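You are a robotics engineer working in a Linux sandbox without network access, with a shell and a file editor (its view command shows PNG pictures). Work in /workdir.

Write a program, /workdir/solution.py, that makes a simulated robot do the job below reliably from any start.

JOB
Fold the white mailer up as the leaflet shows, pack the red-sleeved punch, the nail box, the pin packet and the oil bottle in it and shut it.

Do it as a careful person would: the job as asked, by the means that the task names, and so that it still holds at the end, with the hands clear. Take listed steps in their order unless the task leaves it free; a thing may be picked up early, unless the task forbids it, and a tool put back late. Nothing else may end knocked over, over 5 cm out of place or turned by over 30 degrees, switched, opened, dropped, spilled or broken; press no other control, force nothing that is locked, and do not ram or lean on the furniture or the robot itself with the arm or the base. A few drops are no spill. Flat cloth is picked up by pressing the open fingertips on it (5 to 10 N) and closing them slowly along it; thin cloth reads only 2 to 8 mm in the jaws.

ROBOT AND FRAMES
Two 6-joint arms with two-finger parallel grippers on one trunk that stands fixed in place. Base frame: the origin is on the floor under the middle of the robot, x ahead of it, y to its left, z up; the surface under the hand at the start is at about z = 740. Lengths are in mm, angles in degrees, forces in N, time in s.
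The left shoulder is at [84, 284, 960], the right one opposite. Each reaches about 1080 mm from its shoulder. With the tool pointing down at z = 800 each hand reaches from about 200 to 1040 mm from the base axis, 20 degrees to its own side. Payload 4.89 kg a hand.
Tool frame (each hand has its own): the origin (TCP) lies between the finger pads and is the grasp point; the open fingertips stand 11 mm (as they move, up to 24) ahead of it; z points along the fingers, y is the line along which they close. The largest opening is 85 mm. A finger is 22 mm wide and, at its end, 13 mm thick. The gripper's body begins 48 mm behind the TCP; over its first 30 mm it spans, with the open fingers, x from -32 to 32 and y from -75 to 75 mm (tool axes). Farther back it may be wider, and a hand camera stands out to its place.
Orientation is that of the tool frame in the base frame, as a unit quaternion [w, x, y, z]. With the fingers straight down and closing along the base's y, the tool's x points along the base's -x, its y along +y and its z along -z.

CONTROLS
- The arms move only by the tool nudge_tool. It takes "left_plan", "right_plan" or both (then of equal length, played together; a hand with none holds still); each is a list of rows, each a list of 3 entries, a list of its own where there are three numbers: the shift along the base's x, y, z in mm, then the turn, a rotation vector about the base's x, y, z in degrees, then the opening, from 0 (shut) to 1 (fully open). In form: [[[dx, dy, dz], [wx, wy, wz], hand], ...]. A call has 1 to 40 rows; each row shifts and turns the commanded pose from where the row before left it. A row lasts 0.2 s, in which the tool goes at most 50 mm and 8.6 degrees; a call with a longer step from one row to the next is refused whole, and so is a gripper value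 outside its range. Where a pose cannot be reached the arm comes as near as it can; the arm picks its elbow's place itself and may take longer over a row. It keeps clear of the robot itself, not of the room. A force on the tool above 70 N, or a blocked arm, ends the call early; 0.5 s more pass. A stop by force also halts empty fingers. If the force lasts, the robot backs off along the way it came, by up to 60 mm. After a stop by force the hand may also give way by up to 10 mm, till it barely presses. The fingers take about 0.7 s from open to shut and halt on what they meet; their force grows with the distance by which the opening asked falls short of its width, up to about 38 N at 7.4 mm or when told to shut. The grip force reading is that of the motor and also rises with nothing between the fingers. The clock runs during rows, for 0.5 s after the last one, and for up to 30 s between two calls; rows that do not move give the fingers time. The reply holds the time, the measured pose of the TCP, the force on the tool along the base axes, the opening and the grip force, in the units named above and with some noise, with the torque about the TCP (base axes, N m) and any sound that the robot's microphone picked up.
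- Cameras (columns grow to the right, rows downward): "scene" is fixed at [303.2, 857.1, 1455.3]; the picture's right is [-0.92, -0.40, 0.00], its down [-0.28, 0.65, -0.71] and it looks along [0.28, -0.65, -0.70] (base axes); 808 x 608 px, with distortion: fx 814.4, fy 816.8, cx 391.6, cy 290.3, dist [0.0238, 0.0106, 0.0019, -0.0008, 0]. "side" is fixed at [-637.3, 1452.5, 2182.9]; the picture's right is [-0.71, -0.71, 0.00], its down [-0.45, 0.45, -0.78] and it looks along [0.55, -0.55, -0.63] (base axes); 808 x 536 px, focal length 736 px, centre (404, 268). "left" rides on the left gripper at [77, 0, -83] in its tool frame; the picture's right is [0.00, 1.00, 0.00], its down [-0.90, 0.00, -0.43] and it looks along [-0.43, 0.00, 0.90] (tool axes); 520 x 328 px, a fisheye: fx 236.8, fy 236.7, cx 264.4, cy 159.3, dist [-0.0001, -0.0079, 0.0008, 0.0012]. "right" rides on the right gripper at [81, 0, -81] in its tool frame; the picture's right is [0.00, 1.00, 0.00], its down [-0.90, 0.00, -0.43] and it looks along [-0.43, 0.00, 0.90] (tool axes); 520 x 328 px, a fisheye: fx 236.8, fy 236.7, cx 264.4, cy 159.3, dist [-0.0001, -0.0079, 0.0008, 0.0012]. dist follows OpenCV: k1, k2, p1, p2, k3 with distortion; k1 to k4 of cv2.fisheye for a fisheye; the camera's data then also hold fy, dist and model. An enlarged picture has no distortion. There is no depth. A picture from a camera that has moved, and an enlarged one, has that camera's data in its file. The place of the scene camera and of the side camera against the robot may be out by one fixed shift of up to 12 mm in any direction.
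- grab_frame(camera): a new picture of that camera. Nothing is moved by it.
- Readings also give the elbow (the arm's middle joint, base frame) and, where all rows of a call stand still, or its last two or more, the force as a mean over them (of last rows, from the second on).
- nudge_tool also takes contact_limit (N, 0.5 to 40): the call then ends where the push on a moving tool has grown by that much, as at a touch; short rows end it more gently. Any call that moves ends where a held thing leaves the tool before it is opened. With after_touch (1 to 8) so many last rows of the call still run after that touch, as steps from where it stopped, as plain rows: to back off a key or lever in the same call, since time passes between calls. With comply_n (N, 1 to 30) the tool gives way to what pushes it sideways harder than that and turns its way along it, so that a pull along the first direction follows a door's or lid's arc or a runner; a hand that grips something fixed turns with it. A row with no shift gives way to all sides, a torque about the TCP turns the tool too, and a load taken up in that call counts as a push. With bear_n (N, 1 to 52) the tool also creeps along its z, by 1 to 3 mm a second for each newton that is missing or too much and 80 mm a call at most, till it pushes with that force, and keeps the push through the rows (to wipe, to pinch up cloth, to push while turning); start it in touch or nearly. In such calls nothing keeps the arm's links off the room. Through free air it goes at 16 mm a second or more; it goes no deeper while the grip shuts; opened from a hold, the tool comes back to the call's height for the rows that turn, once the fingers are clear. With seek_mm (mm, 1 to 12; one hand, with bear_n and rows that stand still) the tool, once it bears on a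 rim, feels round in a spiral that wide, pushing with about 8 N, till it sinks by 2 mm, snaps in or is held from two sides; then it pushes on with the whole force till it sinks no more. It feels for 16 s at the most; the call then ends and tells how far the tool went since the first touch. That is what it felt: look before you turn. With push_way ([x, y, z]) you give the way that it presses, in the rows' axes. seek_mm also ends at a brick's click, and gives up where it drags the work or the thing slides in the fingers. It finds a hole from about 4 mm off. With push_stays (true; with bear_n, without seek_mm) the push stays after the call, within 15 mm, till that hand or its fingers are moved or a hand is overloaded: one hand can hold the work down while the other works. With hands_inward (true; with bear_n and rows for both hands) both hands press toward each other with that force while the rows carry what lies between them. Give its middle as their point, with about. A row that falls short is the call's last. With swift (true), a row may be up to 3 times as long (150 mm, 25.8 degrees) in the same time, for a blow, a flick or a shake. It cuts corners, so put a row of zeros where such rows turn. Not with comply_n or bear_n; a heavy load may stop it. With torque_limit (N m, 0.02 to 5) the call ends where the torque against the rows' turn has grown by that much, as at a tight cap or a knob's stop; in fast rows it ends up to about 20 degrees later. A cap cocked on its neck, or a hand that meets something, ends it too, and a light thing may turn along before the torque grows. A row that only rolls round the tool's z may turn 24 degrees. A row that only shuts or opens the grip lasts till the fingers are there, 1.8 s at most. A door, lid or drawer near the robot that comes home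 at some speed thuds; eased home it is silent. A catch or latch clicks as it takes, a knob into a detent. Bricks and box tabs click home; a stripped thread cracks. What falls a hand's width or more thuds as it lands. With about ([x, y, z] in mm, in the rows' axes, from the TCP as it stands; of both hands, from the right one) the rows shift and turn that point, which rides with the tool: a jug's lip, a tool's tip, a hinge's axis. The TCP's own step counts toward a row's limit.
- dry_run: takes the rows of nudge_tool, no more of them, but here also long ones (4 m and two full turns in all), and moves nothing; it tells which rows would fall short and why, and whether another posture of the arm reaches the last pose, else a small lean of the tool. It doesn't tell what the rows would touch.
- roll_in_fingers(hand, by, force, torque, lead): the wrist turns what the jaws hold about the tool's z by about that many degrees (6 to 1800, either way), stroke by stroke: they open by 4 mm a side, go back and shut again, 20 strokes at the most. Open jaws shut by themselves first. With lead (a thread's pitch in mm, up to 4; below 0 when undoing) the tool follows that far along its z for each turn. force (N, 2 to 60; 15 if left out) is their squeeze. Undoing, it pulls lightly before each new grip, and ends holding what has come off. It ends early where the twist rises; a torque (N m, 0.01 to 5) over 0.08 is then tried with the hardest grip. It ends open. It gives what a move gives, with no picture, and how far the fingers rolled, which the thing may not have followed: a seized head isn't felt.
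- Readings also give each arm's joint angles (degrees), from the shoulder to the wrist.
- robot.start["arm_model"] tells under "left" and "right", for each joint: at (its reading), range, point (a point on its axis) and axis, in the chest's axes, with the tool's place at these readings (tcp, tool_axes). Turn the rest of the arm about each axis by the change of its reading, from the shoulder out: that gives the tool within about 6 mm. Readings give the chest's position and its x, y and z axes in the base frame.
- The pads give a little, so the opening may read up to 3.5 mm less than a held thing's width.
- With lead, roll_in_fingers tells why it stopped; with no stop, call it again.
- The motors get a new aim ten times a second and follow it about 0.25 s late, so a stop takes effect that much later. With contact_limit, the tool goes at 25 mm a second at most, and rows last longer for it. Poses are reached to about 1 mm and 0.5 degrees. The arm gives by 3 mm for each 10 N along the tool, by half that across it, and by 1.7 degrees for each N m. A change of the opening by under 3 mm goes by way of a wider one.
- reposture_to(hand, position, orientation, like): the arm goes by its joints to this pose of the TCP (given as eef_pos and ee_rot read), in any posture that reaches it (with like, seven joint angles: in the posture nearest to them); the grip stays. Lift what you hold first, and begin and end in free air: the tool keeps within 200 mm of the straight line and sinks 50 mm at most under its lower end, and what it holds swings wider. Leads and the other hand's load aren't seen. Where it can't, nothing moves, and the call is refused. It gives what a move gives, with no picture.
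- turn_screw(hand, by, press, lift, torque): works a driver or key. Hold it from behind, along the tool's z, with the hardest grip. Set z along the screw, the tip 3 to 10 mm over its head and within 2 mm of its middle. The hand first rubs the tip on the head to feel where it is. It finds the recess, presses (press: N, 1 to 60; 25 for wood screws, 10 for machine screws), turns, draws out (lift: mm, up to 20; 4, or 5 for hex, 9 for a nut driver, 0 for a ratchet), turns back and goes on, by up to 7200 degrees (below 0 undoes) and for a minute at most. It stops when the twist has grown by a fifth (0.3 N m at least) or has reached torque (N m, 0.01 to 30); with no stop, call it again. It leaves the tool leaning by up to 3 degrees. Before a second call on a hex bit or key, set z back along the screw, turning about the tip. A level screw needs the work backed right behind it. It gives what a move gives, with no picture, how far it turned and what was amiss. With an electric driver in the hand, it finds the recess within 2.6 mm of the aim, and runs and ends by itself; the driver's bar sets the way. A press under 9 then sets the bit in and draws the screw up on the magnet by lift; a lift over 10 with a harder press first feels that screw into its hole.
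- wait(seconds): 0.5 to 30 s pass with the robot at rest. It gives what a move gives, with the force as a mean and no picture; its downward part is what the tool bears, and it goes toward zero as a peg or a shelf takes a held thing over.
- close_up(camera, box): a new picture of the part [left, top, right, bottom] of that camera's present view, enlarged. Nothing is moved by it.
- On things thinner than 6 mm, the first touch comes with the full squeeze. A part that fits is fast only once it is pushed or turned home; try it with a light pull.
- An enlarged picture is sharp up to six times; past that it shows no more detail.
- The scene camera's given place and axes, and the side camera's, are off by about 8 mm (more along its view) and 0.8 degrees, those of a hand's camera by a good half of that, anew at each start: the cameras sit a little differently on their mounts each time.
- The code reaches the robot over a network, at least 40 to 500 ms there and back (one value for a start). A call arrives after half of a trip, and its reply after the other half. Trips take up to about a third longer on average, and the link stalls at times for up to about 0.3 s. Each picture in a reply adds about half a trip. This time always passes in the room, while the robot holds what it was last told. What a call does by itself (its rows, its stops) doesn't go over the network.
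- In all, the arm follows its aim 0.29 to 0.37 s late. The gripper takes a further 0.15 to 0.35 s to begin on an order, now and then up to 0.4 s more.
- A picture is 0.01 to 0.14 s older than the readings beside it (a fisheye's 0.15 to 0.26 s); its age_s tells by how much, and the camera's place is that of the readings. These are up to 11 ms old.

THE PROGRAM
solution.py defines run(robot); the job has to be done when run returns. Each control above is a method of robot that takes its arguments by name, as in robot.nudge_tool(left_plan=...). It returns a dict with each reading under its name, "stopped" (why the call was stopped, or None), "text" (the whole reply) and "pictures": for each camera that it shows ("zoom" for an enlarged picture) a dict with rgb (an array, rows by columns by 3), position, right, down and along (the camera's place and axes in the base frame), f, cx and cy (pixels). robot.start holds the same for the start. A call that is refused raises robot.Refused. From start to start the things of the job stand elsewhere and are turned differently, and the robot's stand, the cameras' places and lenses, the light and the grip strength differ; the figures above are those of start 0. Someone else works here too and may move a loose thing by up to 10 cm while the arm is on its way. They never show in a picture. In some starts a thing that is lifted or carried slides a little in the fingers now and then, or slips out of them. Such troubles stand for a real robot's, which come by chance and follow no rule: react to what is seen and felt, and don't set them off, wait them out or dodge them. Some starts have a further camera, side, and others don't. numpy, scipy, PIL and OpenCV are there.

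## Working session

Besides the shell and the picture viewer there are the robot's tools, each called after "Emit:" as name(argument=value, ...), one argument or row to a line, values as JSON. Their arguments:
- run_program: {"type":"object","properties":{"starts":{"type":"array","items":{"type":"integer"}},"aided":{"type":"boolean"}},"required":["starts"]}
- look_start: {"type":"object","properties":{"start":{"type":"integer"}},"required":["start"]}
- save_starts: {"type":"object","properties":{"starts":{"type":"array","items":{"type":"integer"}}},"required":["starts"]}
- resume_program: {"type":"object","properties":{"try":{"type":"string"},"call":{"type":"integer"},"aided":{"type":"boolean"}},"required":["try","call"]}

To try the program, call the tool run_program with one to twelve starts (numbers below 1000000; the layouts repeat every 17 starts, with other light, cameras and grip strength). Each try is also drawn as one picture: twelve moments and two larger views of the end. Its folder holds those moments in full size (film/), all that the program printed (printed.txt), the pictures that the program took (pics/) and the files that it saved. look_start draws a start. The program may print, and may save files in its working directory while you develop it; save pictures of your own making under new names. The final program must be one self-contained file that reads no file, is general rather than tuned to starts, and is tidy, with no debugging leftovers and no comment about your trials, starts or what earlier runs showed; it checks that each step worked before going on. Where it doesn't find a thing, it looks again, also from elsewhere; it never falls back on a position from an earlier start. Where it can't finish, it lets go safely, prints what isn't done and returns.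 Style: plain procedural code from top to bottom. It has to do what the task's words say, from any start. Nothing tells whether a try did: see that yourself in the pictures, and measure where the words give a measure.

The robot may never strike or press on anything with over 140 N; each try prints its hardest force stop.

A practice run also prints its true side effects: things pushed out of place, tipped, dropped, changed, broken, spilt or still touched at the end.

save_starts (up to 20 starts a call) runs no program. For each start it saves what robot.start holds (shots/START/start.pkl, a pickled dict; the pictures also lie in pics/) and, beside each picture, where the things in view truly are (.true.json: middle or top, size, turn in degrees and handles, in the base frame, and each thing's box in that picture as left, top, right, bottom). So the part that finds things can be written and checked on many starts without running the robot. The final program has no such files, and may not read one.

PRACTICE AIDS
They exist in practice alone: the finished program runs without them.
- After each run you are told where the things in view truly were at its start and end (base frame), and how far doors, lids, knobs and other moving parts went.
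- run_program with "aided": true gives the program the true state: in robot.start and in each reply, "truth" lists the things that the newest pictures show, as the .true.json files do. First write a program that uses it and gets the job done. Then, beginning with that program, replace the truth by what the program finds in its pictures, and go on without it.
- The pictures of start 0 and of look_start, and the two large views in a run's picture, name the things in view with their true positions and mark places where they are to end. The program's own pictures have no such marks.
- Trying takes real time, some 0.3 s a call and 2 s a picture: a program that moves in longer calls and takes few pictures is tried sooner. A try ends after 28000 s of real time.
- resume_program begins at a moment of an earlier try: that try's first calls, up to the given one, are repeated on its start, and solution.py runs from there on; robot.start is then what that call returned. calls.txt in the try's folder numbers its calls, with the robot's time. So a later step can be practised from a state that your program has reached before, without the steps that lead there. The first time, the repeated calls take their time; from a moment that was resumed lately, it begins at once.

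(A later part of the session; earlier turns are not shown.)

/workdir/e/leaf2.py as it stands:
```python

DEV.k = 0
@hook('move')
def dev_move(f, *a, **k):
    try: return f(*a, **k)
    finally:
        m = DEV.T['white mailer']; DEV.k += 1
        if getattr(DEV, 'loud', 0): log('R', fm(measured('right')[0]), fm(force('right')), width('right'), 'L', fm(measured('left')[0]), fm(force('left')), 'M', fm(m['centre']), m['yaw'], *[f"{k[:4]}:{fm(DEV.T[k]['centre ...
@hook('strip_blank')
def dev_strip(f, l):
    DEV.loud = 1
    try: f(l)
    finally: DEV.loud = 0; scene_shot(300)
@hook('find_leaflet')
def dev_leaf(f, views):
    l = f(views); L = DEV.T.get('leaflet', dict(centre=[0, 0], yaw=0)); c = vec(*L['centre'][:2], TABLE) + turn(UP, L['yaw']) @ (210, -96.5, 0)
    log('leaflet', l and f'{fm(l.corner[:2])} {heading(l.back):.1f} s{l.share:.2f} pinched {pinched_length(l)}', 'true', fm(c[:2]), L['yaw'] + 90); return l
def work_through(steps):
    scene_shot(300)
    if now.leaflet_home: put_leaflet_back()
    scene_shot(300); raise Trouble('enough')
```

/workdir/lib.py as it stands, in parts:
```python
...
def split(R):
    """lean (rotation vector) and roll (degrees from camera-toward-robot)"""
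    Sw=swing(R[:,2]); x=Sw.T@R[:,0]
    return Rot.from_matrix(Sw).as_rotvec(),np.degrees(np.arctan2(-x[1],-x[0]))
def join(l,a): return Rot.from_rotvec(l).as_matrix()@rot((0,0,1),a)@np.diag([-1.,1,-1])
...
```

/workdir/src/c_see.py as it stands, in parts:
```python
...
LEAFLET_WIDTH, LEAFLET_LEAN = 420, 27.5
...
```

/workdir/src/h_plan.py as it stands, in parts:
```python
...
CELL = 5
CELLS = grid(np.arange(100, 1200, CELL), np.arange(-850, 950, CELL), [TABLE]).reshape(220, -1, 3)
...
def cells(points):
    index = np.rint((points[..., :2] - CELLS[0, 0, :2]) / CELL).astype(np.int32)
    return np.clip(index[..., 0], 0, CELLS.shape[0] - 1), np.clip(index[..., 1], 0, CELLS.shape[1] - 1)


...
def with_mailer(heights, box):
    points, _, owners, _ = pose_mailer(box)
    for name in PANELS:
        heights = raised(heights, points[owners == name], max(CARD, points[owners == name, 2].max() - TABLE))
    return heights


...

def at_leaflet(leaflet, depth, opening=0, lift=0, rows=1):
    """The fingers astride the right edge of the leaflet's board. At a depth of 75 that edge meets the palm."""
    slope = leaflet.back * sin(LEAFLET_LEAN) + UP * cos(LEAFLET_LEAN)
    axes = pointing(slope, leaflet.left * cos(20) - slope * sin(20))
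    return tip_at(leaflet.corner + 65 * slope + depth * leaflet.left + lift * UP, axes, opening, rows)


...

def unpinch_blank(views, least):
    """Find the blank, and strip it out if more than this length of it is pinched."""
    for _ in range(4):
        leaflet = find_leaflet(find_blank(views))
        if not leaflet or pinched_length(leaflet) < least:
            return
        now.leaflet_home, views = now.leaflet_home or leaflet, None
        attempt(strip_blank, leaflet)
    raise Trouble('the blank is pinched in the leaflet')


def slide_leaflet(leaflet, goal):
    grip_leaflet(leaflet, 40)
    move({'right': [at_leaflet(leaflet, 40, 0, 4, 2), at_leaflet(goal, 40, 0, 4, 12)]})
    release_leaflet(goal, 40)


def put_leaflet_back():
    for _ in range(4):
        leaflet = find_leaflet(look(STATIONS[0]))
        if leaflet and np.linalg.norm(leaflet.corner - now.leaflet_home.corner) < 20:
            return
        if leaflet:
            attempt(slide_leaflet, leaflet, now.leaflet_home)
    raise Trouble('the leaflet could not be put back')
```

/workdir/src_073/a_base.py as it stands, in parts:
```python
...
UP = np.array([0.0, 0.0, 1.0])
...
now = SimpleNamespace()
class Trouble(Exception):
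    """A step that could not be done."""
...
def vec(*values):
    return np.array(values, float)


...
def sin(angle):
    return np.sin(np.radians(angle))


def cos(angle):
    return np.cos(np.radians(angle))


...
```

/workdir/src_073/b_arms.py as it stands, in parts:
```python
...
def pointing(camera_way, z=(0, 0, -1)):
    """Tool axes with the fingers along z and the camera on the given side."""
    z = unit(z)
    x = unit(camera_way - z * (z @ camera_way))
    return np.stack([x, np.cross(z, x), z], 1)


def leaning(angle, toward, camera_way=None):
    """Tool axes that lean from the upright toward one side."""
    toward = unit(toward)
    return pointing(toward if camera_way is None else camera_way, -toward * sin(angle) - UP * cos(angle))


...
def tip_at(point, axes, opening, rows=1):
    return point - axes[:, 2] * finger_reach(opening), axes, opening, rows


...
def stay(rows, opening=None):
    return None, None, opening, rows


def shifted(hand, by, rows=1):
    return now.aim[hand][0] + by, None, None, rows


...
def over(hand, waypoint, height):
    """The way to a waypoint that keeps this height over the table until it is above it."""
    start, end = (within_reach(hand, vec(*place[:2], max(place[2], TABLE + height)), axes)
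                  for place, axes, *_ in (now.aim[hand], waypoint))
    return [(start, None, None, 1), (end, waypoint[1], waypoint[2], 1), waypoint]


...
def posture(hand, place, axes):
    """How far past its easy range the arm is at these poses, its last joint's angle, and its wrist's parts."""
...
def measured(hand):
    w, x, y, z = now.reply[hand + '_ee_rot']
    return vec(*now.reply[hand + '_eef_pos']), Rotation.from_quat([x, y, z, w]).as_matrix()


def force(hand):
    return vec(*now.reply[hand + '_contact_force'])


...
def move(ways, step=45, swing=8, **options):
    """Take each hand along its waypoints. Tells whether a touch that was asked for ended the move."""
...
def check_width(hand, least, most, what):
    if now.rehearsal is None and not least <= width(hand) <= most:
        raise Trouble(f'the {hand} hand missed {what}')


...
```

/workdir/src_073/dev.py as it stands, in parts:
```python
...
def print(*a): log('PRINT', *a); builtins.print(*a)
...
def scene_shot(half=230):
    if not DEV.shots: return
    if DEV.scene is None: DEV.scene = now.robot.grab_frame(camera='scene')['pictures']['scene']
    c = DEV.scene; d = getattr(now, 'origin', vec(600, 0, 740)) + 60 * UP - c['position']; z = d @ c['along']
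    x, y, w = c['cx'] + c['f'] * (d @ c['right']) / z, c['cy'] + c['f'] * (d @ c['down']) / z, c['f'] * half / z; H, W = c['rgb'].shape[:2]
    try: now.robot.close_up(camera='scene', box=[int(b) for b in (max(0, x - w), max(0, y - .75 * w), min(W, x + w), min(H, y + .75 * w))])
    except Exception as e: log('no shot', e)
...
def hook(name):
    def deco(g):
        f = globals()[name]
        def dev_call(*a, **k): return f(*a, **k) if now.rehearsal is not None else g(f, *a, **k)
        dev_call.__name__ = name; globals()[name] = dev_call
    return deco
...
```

```bash
cd /workdir && for s in 27 32; do echo == $s; grep ' R ' runs/083_start$s/log.txt | cut -c1-150 | awk 'NR<5 || NR%3==0' | head -22; done
```

```text
== 27
4 12s R 498,-200,1119 -1,-0,-0 85.4 L 429,498,1061 -0,0,-0 M 659,-1,744 -42.0
5 17s R 771,117,801 0,0,1 65.3 L 430,498,1061 0,0,0 M 659,4,746 -41.0 lid:776,138,748
6 21s R 775,245,804 -1,1,0 3.3 L 430,498,1061 -1,0,0 M 673,13,744 -39.0 lid:784,151,745 leaf:841,415,874
7 25s R 775,243,828 1,-0,-3 3.3 L 705,293,811 1,-0,-0 M 691,1,768 -35.0 lid:792,146,779 leaf:834,419,888
9 28s R 776,243,830 1,-0,-1 3.3 L 725,289,771 -1,0,-1 M 699,-4,769 -34.0 lid:795,145,781 leaf:832,421,889
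12 33s R 775,243,830 3,-0,1 3.3 L 725,271,768 -1,-0,1 M 708,-8,770 -31.0 left:532,98,748 lid:798,144,782 leaf:830,421,889
15 37s R 775,243,830 2,0,0 3.3 L 724,252,769 0,0,-1 M 718,-12,770 -29.0 left:538,86,748 lid:802,143,782 leaf:830,421,888
18 41s R 778,243,831 -2,-11,1 3.3 L 724,245,770 3,14,1 M 719,-18,772 -29.0 left:539,80,750 lid:802,138,785 leaf:833,420,889
21 51s R 777,253,830 -4,-14,-10 3.3 L 724,241,771 3,13,4 M 720,-21,769 -28.0 left:539,74,748 lid:802,136,782 leaf:835,424,889
24 60s R 777,260,832 1,-18,7 3.3 L 724,241,770 0,17,-2 M 717,-18,770 -29.0 left:538,82,750 lid:802,137,783 leaf:834,431,890
27 70s R 778,264,832 -10,-25,-7 3.3 L 724,242,770 2,20,1 M 717,-16,765 -30.0 left:538,86,750 lid:803,137,784 leaf:834,436,888
30 79s R 778,268,832 -6,-21,4 3.4 L 724,242,770 2,22,0 M 716,-15,764 -30.0 left:538,87,749 lid:803,137,784 leaf:832,440,888
33 89s R 778,272,834 -10,-29,-9 3.4 L 724,240,771 4,26,1 M 716,-15,764 -30.0 left:538,88,750 lid:803,138,785 leaf:833,444,888
36 98s R 779,274,833 -7,-25,3 3.4 L 725,240,770 2,26,-0 M 716,-15,764 -31.0 left:538,89,749 lid:803,137,784 leaf:831,446,888
39 108s R 779,276,834 -7,-27,0 3.4 L 725,239,770 4,28,0 M 716,-15,763 -30.0 left:538,89,749 lid:803,137,782 leaf:831,448,888
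42 118s R 774,286,830 -0,2,1 3.1 L 723,230,769 0,0,1 M 706,-43,747 -32.0 left:531,66,748 lid:800,107,761 leaf:827,458,888
45 123s R 771,290,816 1,-0,4 3.1 L 670,350,898 0,-1,0 M 706,-36,742 -31.0 left:530,71,744 lid:798,115,747 leaf:828,460,880
== 32
1 8s R 527,-190,1056 0,0,0 85.3 L 429,501,1060 -0,-0,1 M 675,-41,743 -116.0
2 14s R 800,55,803 -0,-0,-1 64.6 L 429,501,1060 0,0,-0 M 676,-40,743 -116.0 left:768,145,743 lid:835,-119,743
3 19s R 797,178,803 1,0,-0 3.3 L 429,501,1060 -1,-0,-0 M 676,-29,744 -116.0 left:765,157,744 lid:836,-105,746 leaf:860,349,874
4 23s R 799,178,830 -0,0,-2 3.3 L 726,245,814 0,-0,1 M 680,-29,755 -115.0 left:767,157,768 lid:841,-105,761 leaf:856,347,904
6 26s R 799,178,830 -0,0,-2 3.3 L 743,242,772 0,-1,-0 M 681,-30,755 -115.0 left:768,157,768 lid:841,-105,762 leaf:855,348,904
9 31s R 799,178,830 0,0,-4 3.3 L 743,224,772 -0,0,1 M 682,-30,755 -115.0 left:768,156,768 lid:842,-105,762 leaf:855,348,903
12 36s R 798,178,830 -0,-3,-4 3.3 L 744,207,771 0,4,1 M 698,-43,761 -111.0 left:772,149,773 lid:863,-107,772 leaf:847,355,891
15 42s R 800,182,830 -3,-20,-1 3.3 L 746,209,772 3,19,3 M 701,-40,762 -110.0 left:773,153,774 lid:866,-103,773 leaf:847,361,891
18 52s R 800,186,832 -7,-26,-2 3.3 L 746,210,772 4,26,4 M 701,-38,762 -111.0 left:774,154,775 lid:866,-101,774 leaf:847,365,890
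21 62s R 798,188,829 -12,-28,-3 3.5 L 745,212,773 6,27,2 M 701,-38,763 -111.0 left:774,154,775 lid:866,-101,775 leaf:848,366,889
24 72s R 798,192,832 -11,-25,-1 3.5 L 747,210,772 8,24,3 M 702,-40,764 -110.0 left:773,153,776 lid:867,-103,782 leaf:849,368,889
27 82s R 797,195,829 -7,-19,-1 3.8 L 745,207,771 5,20,2 M 704,-44,764 -109.0 left:771,151,775 lid:869,-103,793 leaf:847,372,888
30 92s R 797,202,831 -6,-19,-1 3.1 L 746,205,771 4,19,1 M 705,-46,766 -108.0 left:771,149,776 lid:870,-103,798 leaf:846,378,890
33 102s R 799,209,834 -5,-19,5 3.1 L 746,204,771 9,19,-4 M 704,-46,766 -108.0 left:770,148,779 lid:870,-104,793 leaf:845,385,890
36 112s R 798,215,832 -7,-22,2 3.6 L 747,204,771 6,24,2 M 704,-46,765 -109.0 left:771,148,778 lid:869,-105,790 leaf:846,389,889
39 122s R 798,219,831 -5,-18,1 3.6 L 746,200,772 6,17,1 M 705,-50,765 -108.0 left:770,145,779 lid:870,-107,793 leaf:848,395,889
42 132s R 800,224,832 -10,-28,0 3.6 L 746,201,772 5,25,4 M 705,-49,766 -108.0 left:771,146,779 lid:870,-107,794 leaf:850,398,889
45 142s R 801,224,833 -11,-27,0 3.6 L 745,202,773 8,26,-1 M 706,-49,766 -108.0 left:770,146,780 lid:871,-106,796 leaf:849,399,889
48 152s R 801,226,833 -14,-34,-5 3.6 L 746,202,770 4,31,4 M 706,-48,766 -108.0 left:770,147,780 lid:871,-104,797 leaf:848,401,889
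51 162s R 800,232,835 -0,-17,11 3.5 L 744,197,769 3,17,-7 M 780,-52,778 -89.0 left:779,154,783 lid:924,-55,874 leaf:843,407,892
54 172s R 802,239,834 2,-15,3 3.5 L 743,195,768 0,14,-7 M 859,-29,808 -71.0 left:793,165,788 lid:945,16,944 leaf:844,415,896
57 182s R 802,247,834 9,-15,2 3.5 L 741,193,769 -10,17,-0 M 875,-18,814 -69.0 left:797,172,792 lid:947,31,953 leaf:842,424,898
```

```bash
cd /workdir && cat tools/kin.py; cat > /tmp/p.py <<'EOF'
exec(open('/workdir/tools/ev.py').read().split("if __name__")[0])
back,left=vec(1,0,0),vec(0,1,0); slope=back*sin(27.5)+UP*cos(27.5)
for c in (vec(768,122,740),vec(744,171,740),vec(676,306,740)):
  for tilt in (0,10,20,30,40):
    out=[]
    for d,l in ((-50,0),(75,0),(110,25),(145,25),(145,0)):
        ax=pointing(slope,left*cos(tilt)-slope*sin(tilt)); p=tip_at(c+65*slope+d*left+l*UP,ax,0)[0]
        s,r,w=posture('right',p,ax); out.append(f's{s:3.0f} r{r:4.0f} z{w[2,2]-740:3.0f} x{w[:,0].max():3.0f}')
    print(c[:2],tilt,' | '.join(out))
EOF
python3 /tmp/p.py
```

```text
import pickle,numpy as np,os
from scipy.spatial.transform import Rotation as Rot
M=pickle.load(open(os.path.dirname(__file__)+'/st.pkl','rb'))['arm_model']
J=[0,1,3,4,5,6]
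def fk(h,q):
    m=M[h]; R=np.eye(3); t=np.array([0,0,960.]); P=[];Ax=[]
    for j,a in zip(J,q):
        ax=np.array(m['axis'][j]); ax=ax/np.linalg.norm(ax); p=np.array(m['point'][j])
        P.append(R@p+t); Ax.append(R@ax)
        Q=Rot.from_rotvec(ax*np.radians(a-m['at'][j])).as_matrix()
        t=t+R@(p-Q@p); R=R@Q
    return R@np.array(m['tcp'])+t, R@np.array(m['tool_axes']).T, np.array(P), np.array(Ax)
def q0(h): return np.array(M[h]['at'])[J]
def lim(h): return np.array(M[h]['range'])[J]
def ik(h,p,R,q):
    q=np.array(q,float); L=lim(h)
    for i in range(40):
        a,Q,P,Ax=fk(h,q)
        e=np.r_[p-a,200*Rot.from_matrix(R@Q.T).as_rotvec()]
        if np.linalg.norm(e)<.3: break
        Jm=np.vstack([np.cross(Ax,a-P).T,200*Ax.T])
        d=np.degrees(np.linalg.solve(Jm.T@Jm+25*np.eye(6),Jm.T@e)); d*=min(1,15/abs(d).max())
        q=np.clip(q+d,L[:,0],L[:,1])
    return q,np.linalg.norm(e)
[768. 122.] 0 s  9 r 153 z-42 x814 | s 53 r 153 z-42 x835 | s 61 r 153 z-17 x840 | s 77 r 153 z-17 x845 | s 84 r 153 z-42 x845
[768. 122.] 10 s  0 r-133 z 72 x819 | s 30 r-170 z 21 x819 | s 45 r-175 z 40 x819 | s 58 r-179 z 37 x819 | s 58 r-179 z 12 x819
[768. 122.] 20 s  0 r-113 z148 x840 | s  0 r-140 z104 x840 | s  0 r-146 z120 x840 | s 11 r-152 z112 x840 | s 14 r-152 z 87 x840
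[768. 122.] 30 s  0 r-108 z196 x859 | s  0 r-126 z168 x859 | s  1 r-131 z186 x859 | s 19 r-135 z179 x859 | s 21 r-135 z154 x859
[768. 122.] 40 s  0 r-106 z235 x877 | s 11 r-119 z216 x877 | s 27 r-123 z236 x877 | s 45 r-126 z231 x877 | s 45 r-126 z206 x877
[744. 171.] 0 s  3 r 153 z-42 x800 | s 54 r 153 z-42 x819 | s 64 r 153 z-17 x824 | s 82 r 153 z-17 x829 | s 89 r 153 z-42 x829
[744. 171.] 10 s  0 r-154 z 41 x795 | s 54 r-178 z 13 x795 | s 56 r 179 z 35 x802 | s 48 r 176 z 33 x811 | s 54 r 176 z  8 x811
[744. 171.] 20 s  0 r-126 z128 x816 | s  0 r-150 z 89 x816 | s  0 r-155 z107 x816 | s 24 r-160 z101 x816 | s 28 r-160 z 76 x816
[744. 171.] 30 s  0 r-116 z184 x835 | s  0 r-134 z156 x835 | s  7 r-138 z174 x835 | s 28 r-142 z168 x835 | s 30 r-142 z143 x835
[744. 171.] 40 s  0 r-112 z227 x853 | s 13 r-125 z208 x853 | s 32 r-129 z228 x853 | s 51 r-132 z223 x853 | s 52 r-132 z198 x853
[676. 306.] 0 s  3 r 153 z-42 x757 | s 74 r 153 z-42 x774 | s 88 r 153 z-17 x778 | s111 r 153 z-17 x782 | s118 r 153 z-42 x782
[676. 306.] 10 s 55 r 178 z 10 x735 | s 46 r 170 z  5 x765 | s 64 r 169 z 29 x771 | s 89 r 168 z 28 x777 | s 95 r 168 z  3 x777
[676. 306.] 20 s  0 r-156 z 82 x748 | s 29 r-170 z 65 x756 | s 45 r-173 z 87 x764 | s 71 r-175 z 84 x772 | s 76 r-175 z 59 x772
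[676. 306.] 30 s  0 r-139 z148 x767 | s 21 r-153 z128 x767 | s 44 r-156 z149 x767 | s 70 r-159 z145 x774 | s 72 r-159 z120 x774
[676. 306.] 40 s  0 r-129 z202 x785 | s 38 r-142 z185 x785 | s 62 r-144 z206 x785 | s 87 r-147 z202 x785 | s 87 r-147 z177 x785
```

View /workdir/runs/083_start10/film.png

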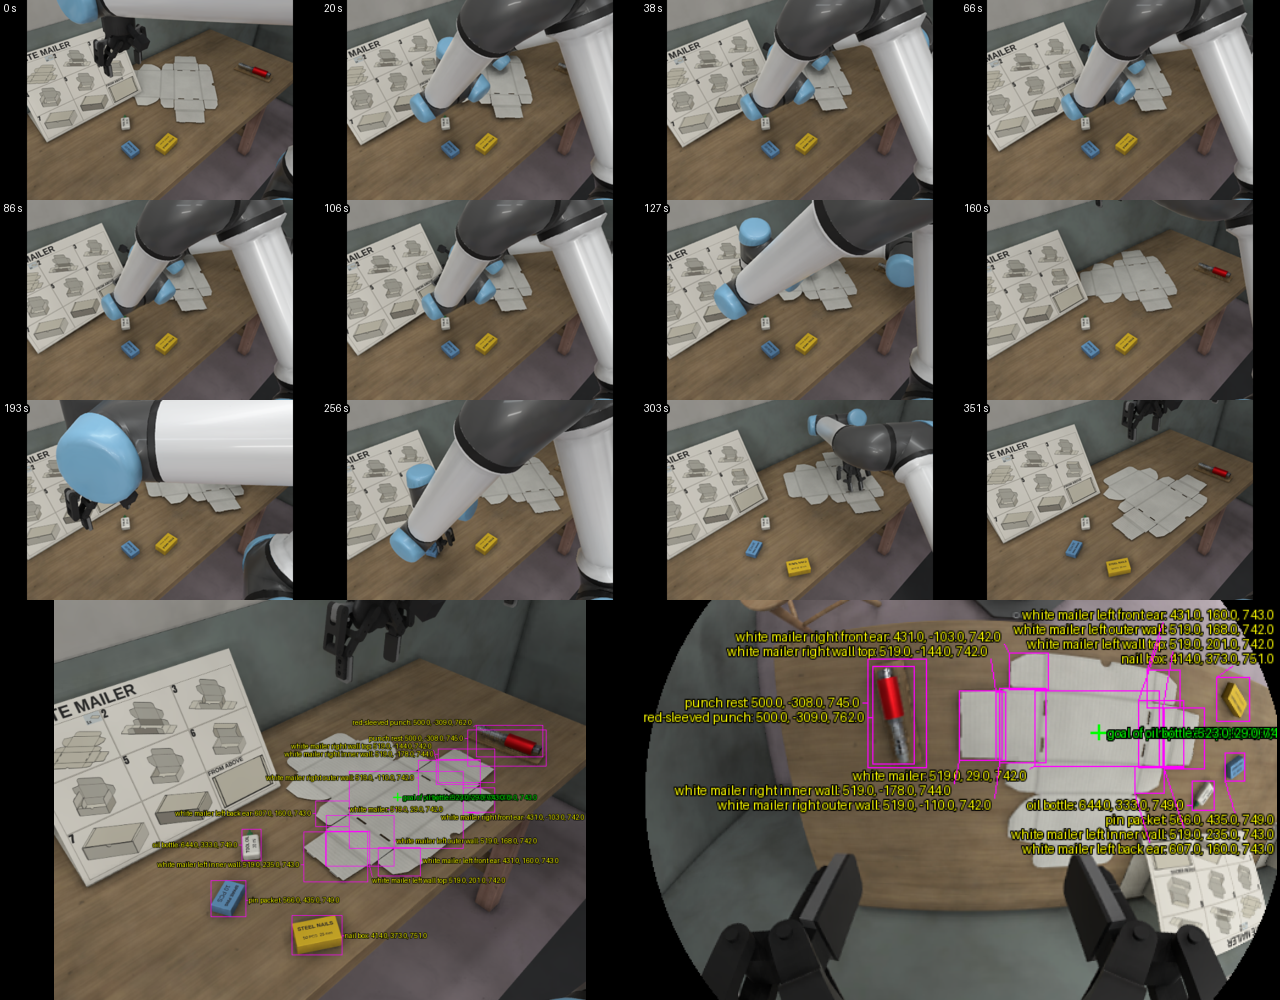

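```bash
cd /workdir && python3 - <<'EOF'
s=open('src/h_plan.py').read()
a=s.index('def at_leaflet'); b=s.index('def unpinch_blank')
s=s[:a]+'''def at_leaflet(leaflet, depth, opening=0, by=(0, 0, 0), rows=1):
    """The fingers astride the right edge of the leaflet's board. At a depth of 60 that edge meets the palm."""
    slope = leaflet.back * sin(LEAFLET_LEAN) + UP * cos(LEAFLET_LEAN)
    axes = pointing(-slope, leaflet.left * cos(28) - slope * sin(28))
    return tip_at(leaflet.corner + 75 * slope + depth * leaflet.left + by, axes, opening, rows)


def grip_leaflet(leaflet, depth):
    move({'right': over('right', at_leaflet(leaflet, -50, 64), 200)
          + [at_leaflet(leaflet, 25, 64, rows=3), at_leaflet(leaflet, depth, 40, rows=2), stay(4, 0), stay(1)]})
    check_width('right', 1.5, 6, 'the leaflet')


def release_leaflet():
    back = -now.aim['right'][1][:, 2]
    move({'right': [stay(4, 30), shifted('right', 130 * back, 6), shifted('right', 130 * back + 100 * UP)]})


def pinched_length(leaflet):
    """How far from the corner the blank lies in the line of the leaflet's foot."""
    steps = np.arange(0, 300, CELL)
    blank = with_mailer(np.zeros(CELLS.shape[:2], np.float32), now.box) > 0
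    return (steps * blank[cells(leaflet.corner + np.outer(steps, leaflet.left))]).max()


def strip_blank(leaflet):
    """Hold the leaflet's corner up, set a fingertip against the card's edge and ease the leaflet off the card."""
    def at_foot(along, away=0):
        axes = leaning(24, 0.25 * left - leaflet.back, -leaflet.back)
        return tip_at(leaflet.corner + raised_by + along * left - 11 * UP + axes @ (11, 13, -away), axes, 0)

    left, length, depth = leaflet.left, pinched_length(leaflet), 60
    strain = posture('right', *at_leaflet(leaflet, depth + length + 40)[:2])[0]
    raised_by = 25 * UP - min(80, 1.3 * strain + 10) * leaflet.back
    move({'left': over('left', at_foot(length + 50, 150), 200), 'right': over('right', at_leaflet(leaflet, -50, 64), 200)})
    try:
        grip_leaflet(leaflet, depth)
        move({'right': [at_leaflet(leaflet, depth, 0, raised_by, 8)]})
        for along in length + vec(45, 75, 105):
            move({'left': [at_foot(along, 45)]})
            if not move({'left': [at_foot(along)]}, contact_limit=4):
                break
        move({'left': [shifted('left', 12 * leaflet.back, 8)]}, contact_limit=2)
        for _ in range(120):
            push = force('left') @ left
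            to_go = (measured('left')[0] - at_foot(0)[0] - measured('right')[0] + at_leaflet(leaflet, 60, 0, raised_by)[0]) @ left
            if to_go < (0 if push < 3 else -30):
                break
            step, share = np.clip((30 - push) / 4, -2, 6), 1 if push < 4 else 0.3
            depth += (1 - share) * step
            move({'left': [shifted('left', -share * step * left, 2)],
                  'right': [at_leaflet(leaflet, depth, 0, raised_by, 2), stay(1 if push < 12 else 10)]})
        depth += 10
        move({'right': [at_leaflet(leaflet, depth, 0, raised_by, 3)]})
        move({'left': [shifted('left', 15 * left - 20 * leaflet.back, 3), at_foot(depth, 150)]})
        move({'right': [at_leaflet(leaflet, depth, 0, raised_by * (1, 1, 0) * 0.5, 8)]})
    finally:
        release_leaflet()


'''+s[b:]
a=s.index('def slide_leaflet'); b=s.index('def put_leaflet_back')
s=s[:a]+'''def slide_leaflet(leaflet, goal):
    try:
        grip_leaflet(leaflet, 30)
        move({'right': [at_leaflet(leaflet, 30, 0, 4 * UP, 2), at_leaflet(goal, 30, 0, 4 * UP, 12), at_leaflet(goal, 30)]})
    finally:
        release_leaflet()


'''+s[b:]
open('src/h_plan.py','w').write(s)
EOF
cat > /tmp/p.py <<'EOF'
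exec(open('/workdir/tools/ev.py').read().split("if __name__")[0])
for c,length in ((vec(768,122,740),60),(vec(744,171,740),35),(vec(741,188,740),35),(vec(676,306,740),25),(vec(773,139,740),25)):
    l=SimpleNamespace(corner=c,back=vec(1,0,0),left=vec(0,1,0))
    strain = posture('right', *at_leaflet(l, 60 + length + 40)[:2])[0]; by= 25 * UP - min(80, 1.3 * strain + 10) * l.back
    out=[]
    for d,b in ((-50,0*UP),(60,0*UP),(60,by),(90+length,by),(90+length,by*(.5,.5,0)),(90+length,0*UP),(60+length,0*UP)):
        s,r,w=posture('right',*at_leaflet(l,d,0,b)[:2]); out.append(f's{s:3.0f} r{r:4.0f} z{w[2,2]-740:3.0f}')
    print(c[:2],by.round(),' | '.join(out))
EOF
python3 /tmp/p.py; ./mk2 src/dev.py e/leaf2.py
```

```text
[768. 122.] [-48.   0.  25.] s  0 r  72 z197 | s  0 r  54 z169 | s  0 r  52 z191 | s  0 r  39 z171 | s  3 r  41 z148 | s 24 r  42 z150 | s  7 r  46 z156
[744. 171.] [-41.   0.  25.] s  0 r  63 z183 | s  0 r  46 z156 | s  0 r  44 z178 | s  0 r  35 z165 | s  1 r  36 z142 | s 18 r  37 z143 | s  0 r  41 z149
[741. 188.] [-52.   0.  25.] s  0 r  60 z179 | s  0 r  44 z152 | s  0 r  41 z173 | s  0 r  32 z161 | s  5 r  34 z138 | s 26 r  35 z140 | s  8 r  39 z145
[676. 306.] [-80.   0.  25.] s  0 r  39 z145 | s 11 r  26 z127 | s  0 r  21 z146 | s  0 r  16 z140 | s 23 r  19 z118 | s 51 r  21 z120 | s 29 r  23 z124
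[773. 139.] [-41.   0.  25.] s  0 r  69 z193 | s  0 r  52 z166 | s  0 r  50 z188 | s  0 r  42 z176 | s  1 r  43 z152 | s 18 r  44 z154 | s  2 r  49 z160
1826 solution.py
```

```bash
cd /workdir && cat >> e/leaf2.py <<'EOF'
@hook('unpinch_blank')
def dev_unpinch(f, views, least): return f(views, 10)
def make_room():
    scene_shot(300)
    if now.leaflet_home: put_leaflet_back()
    scene_shot(300); raise Trouble('enough')
EOF
./mk2 src/dev.py e/leaf2.py
```

```text
1832 solution.py
```

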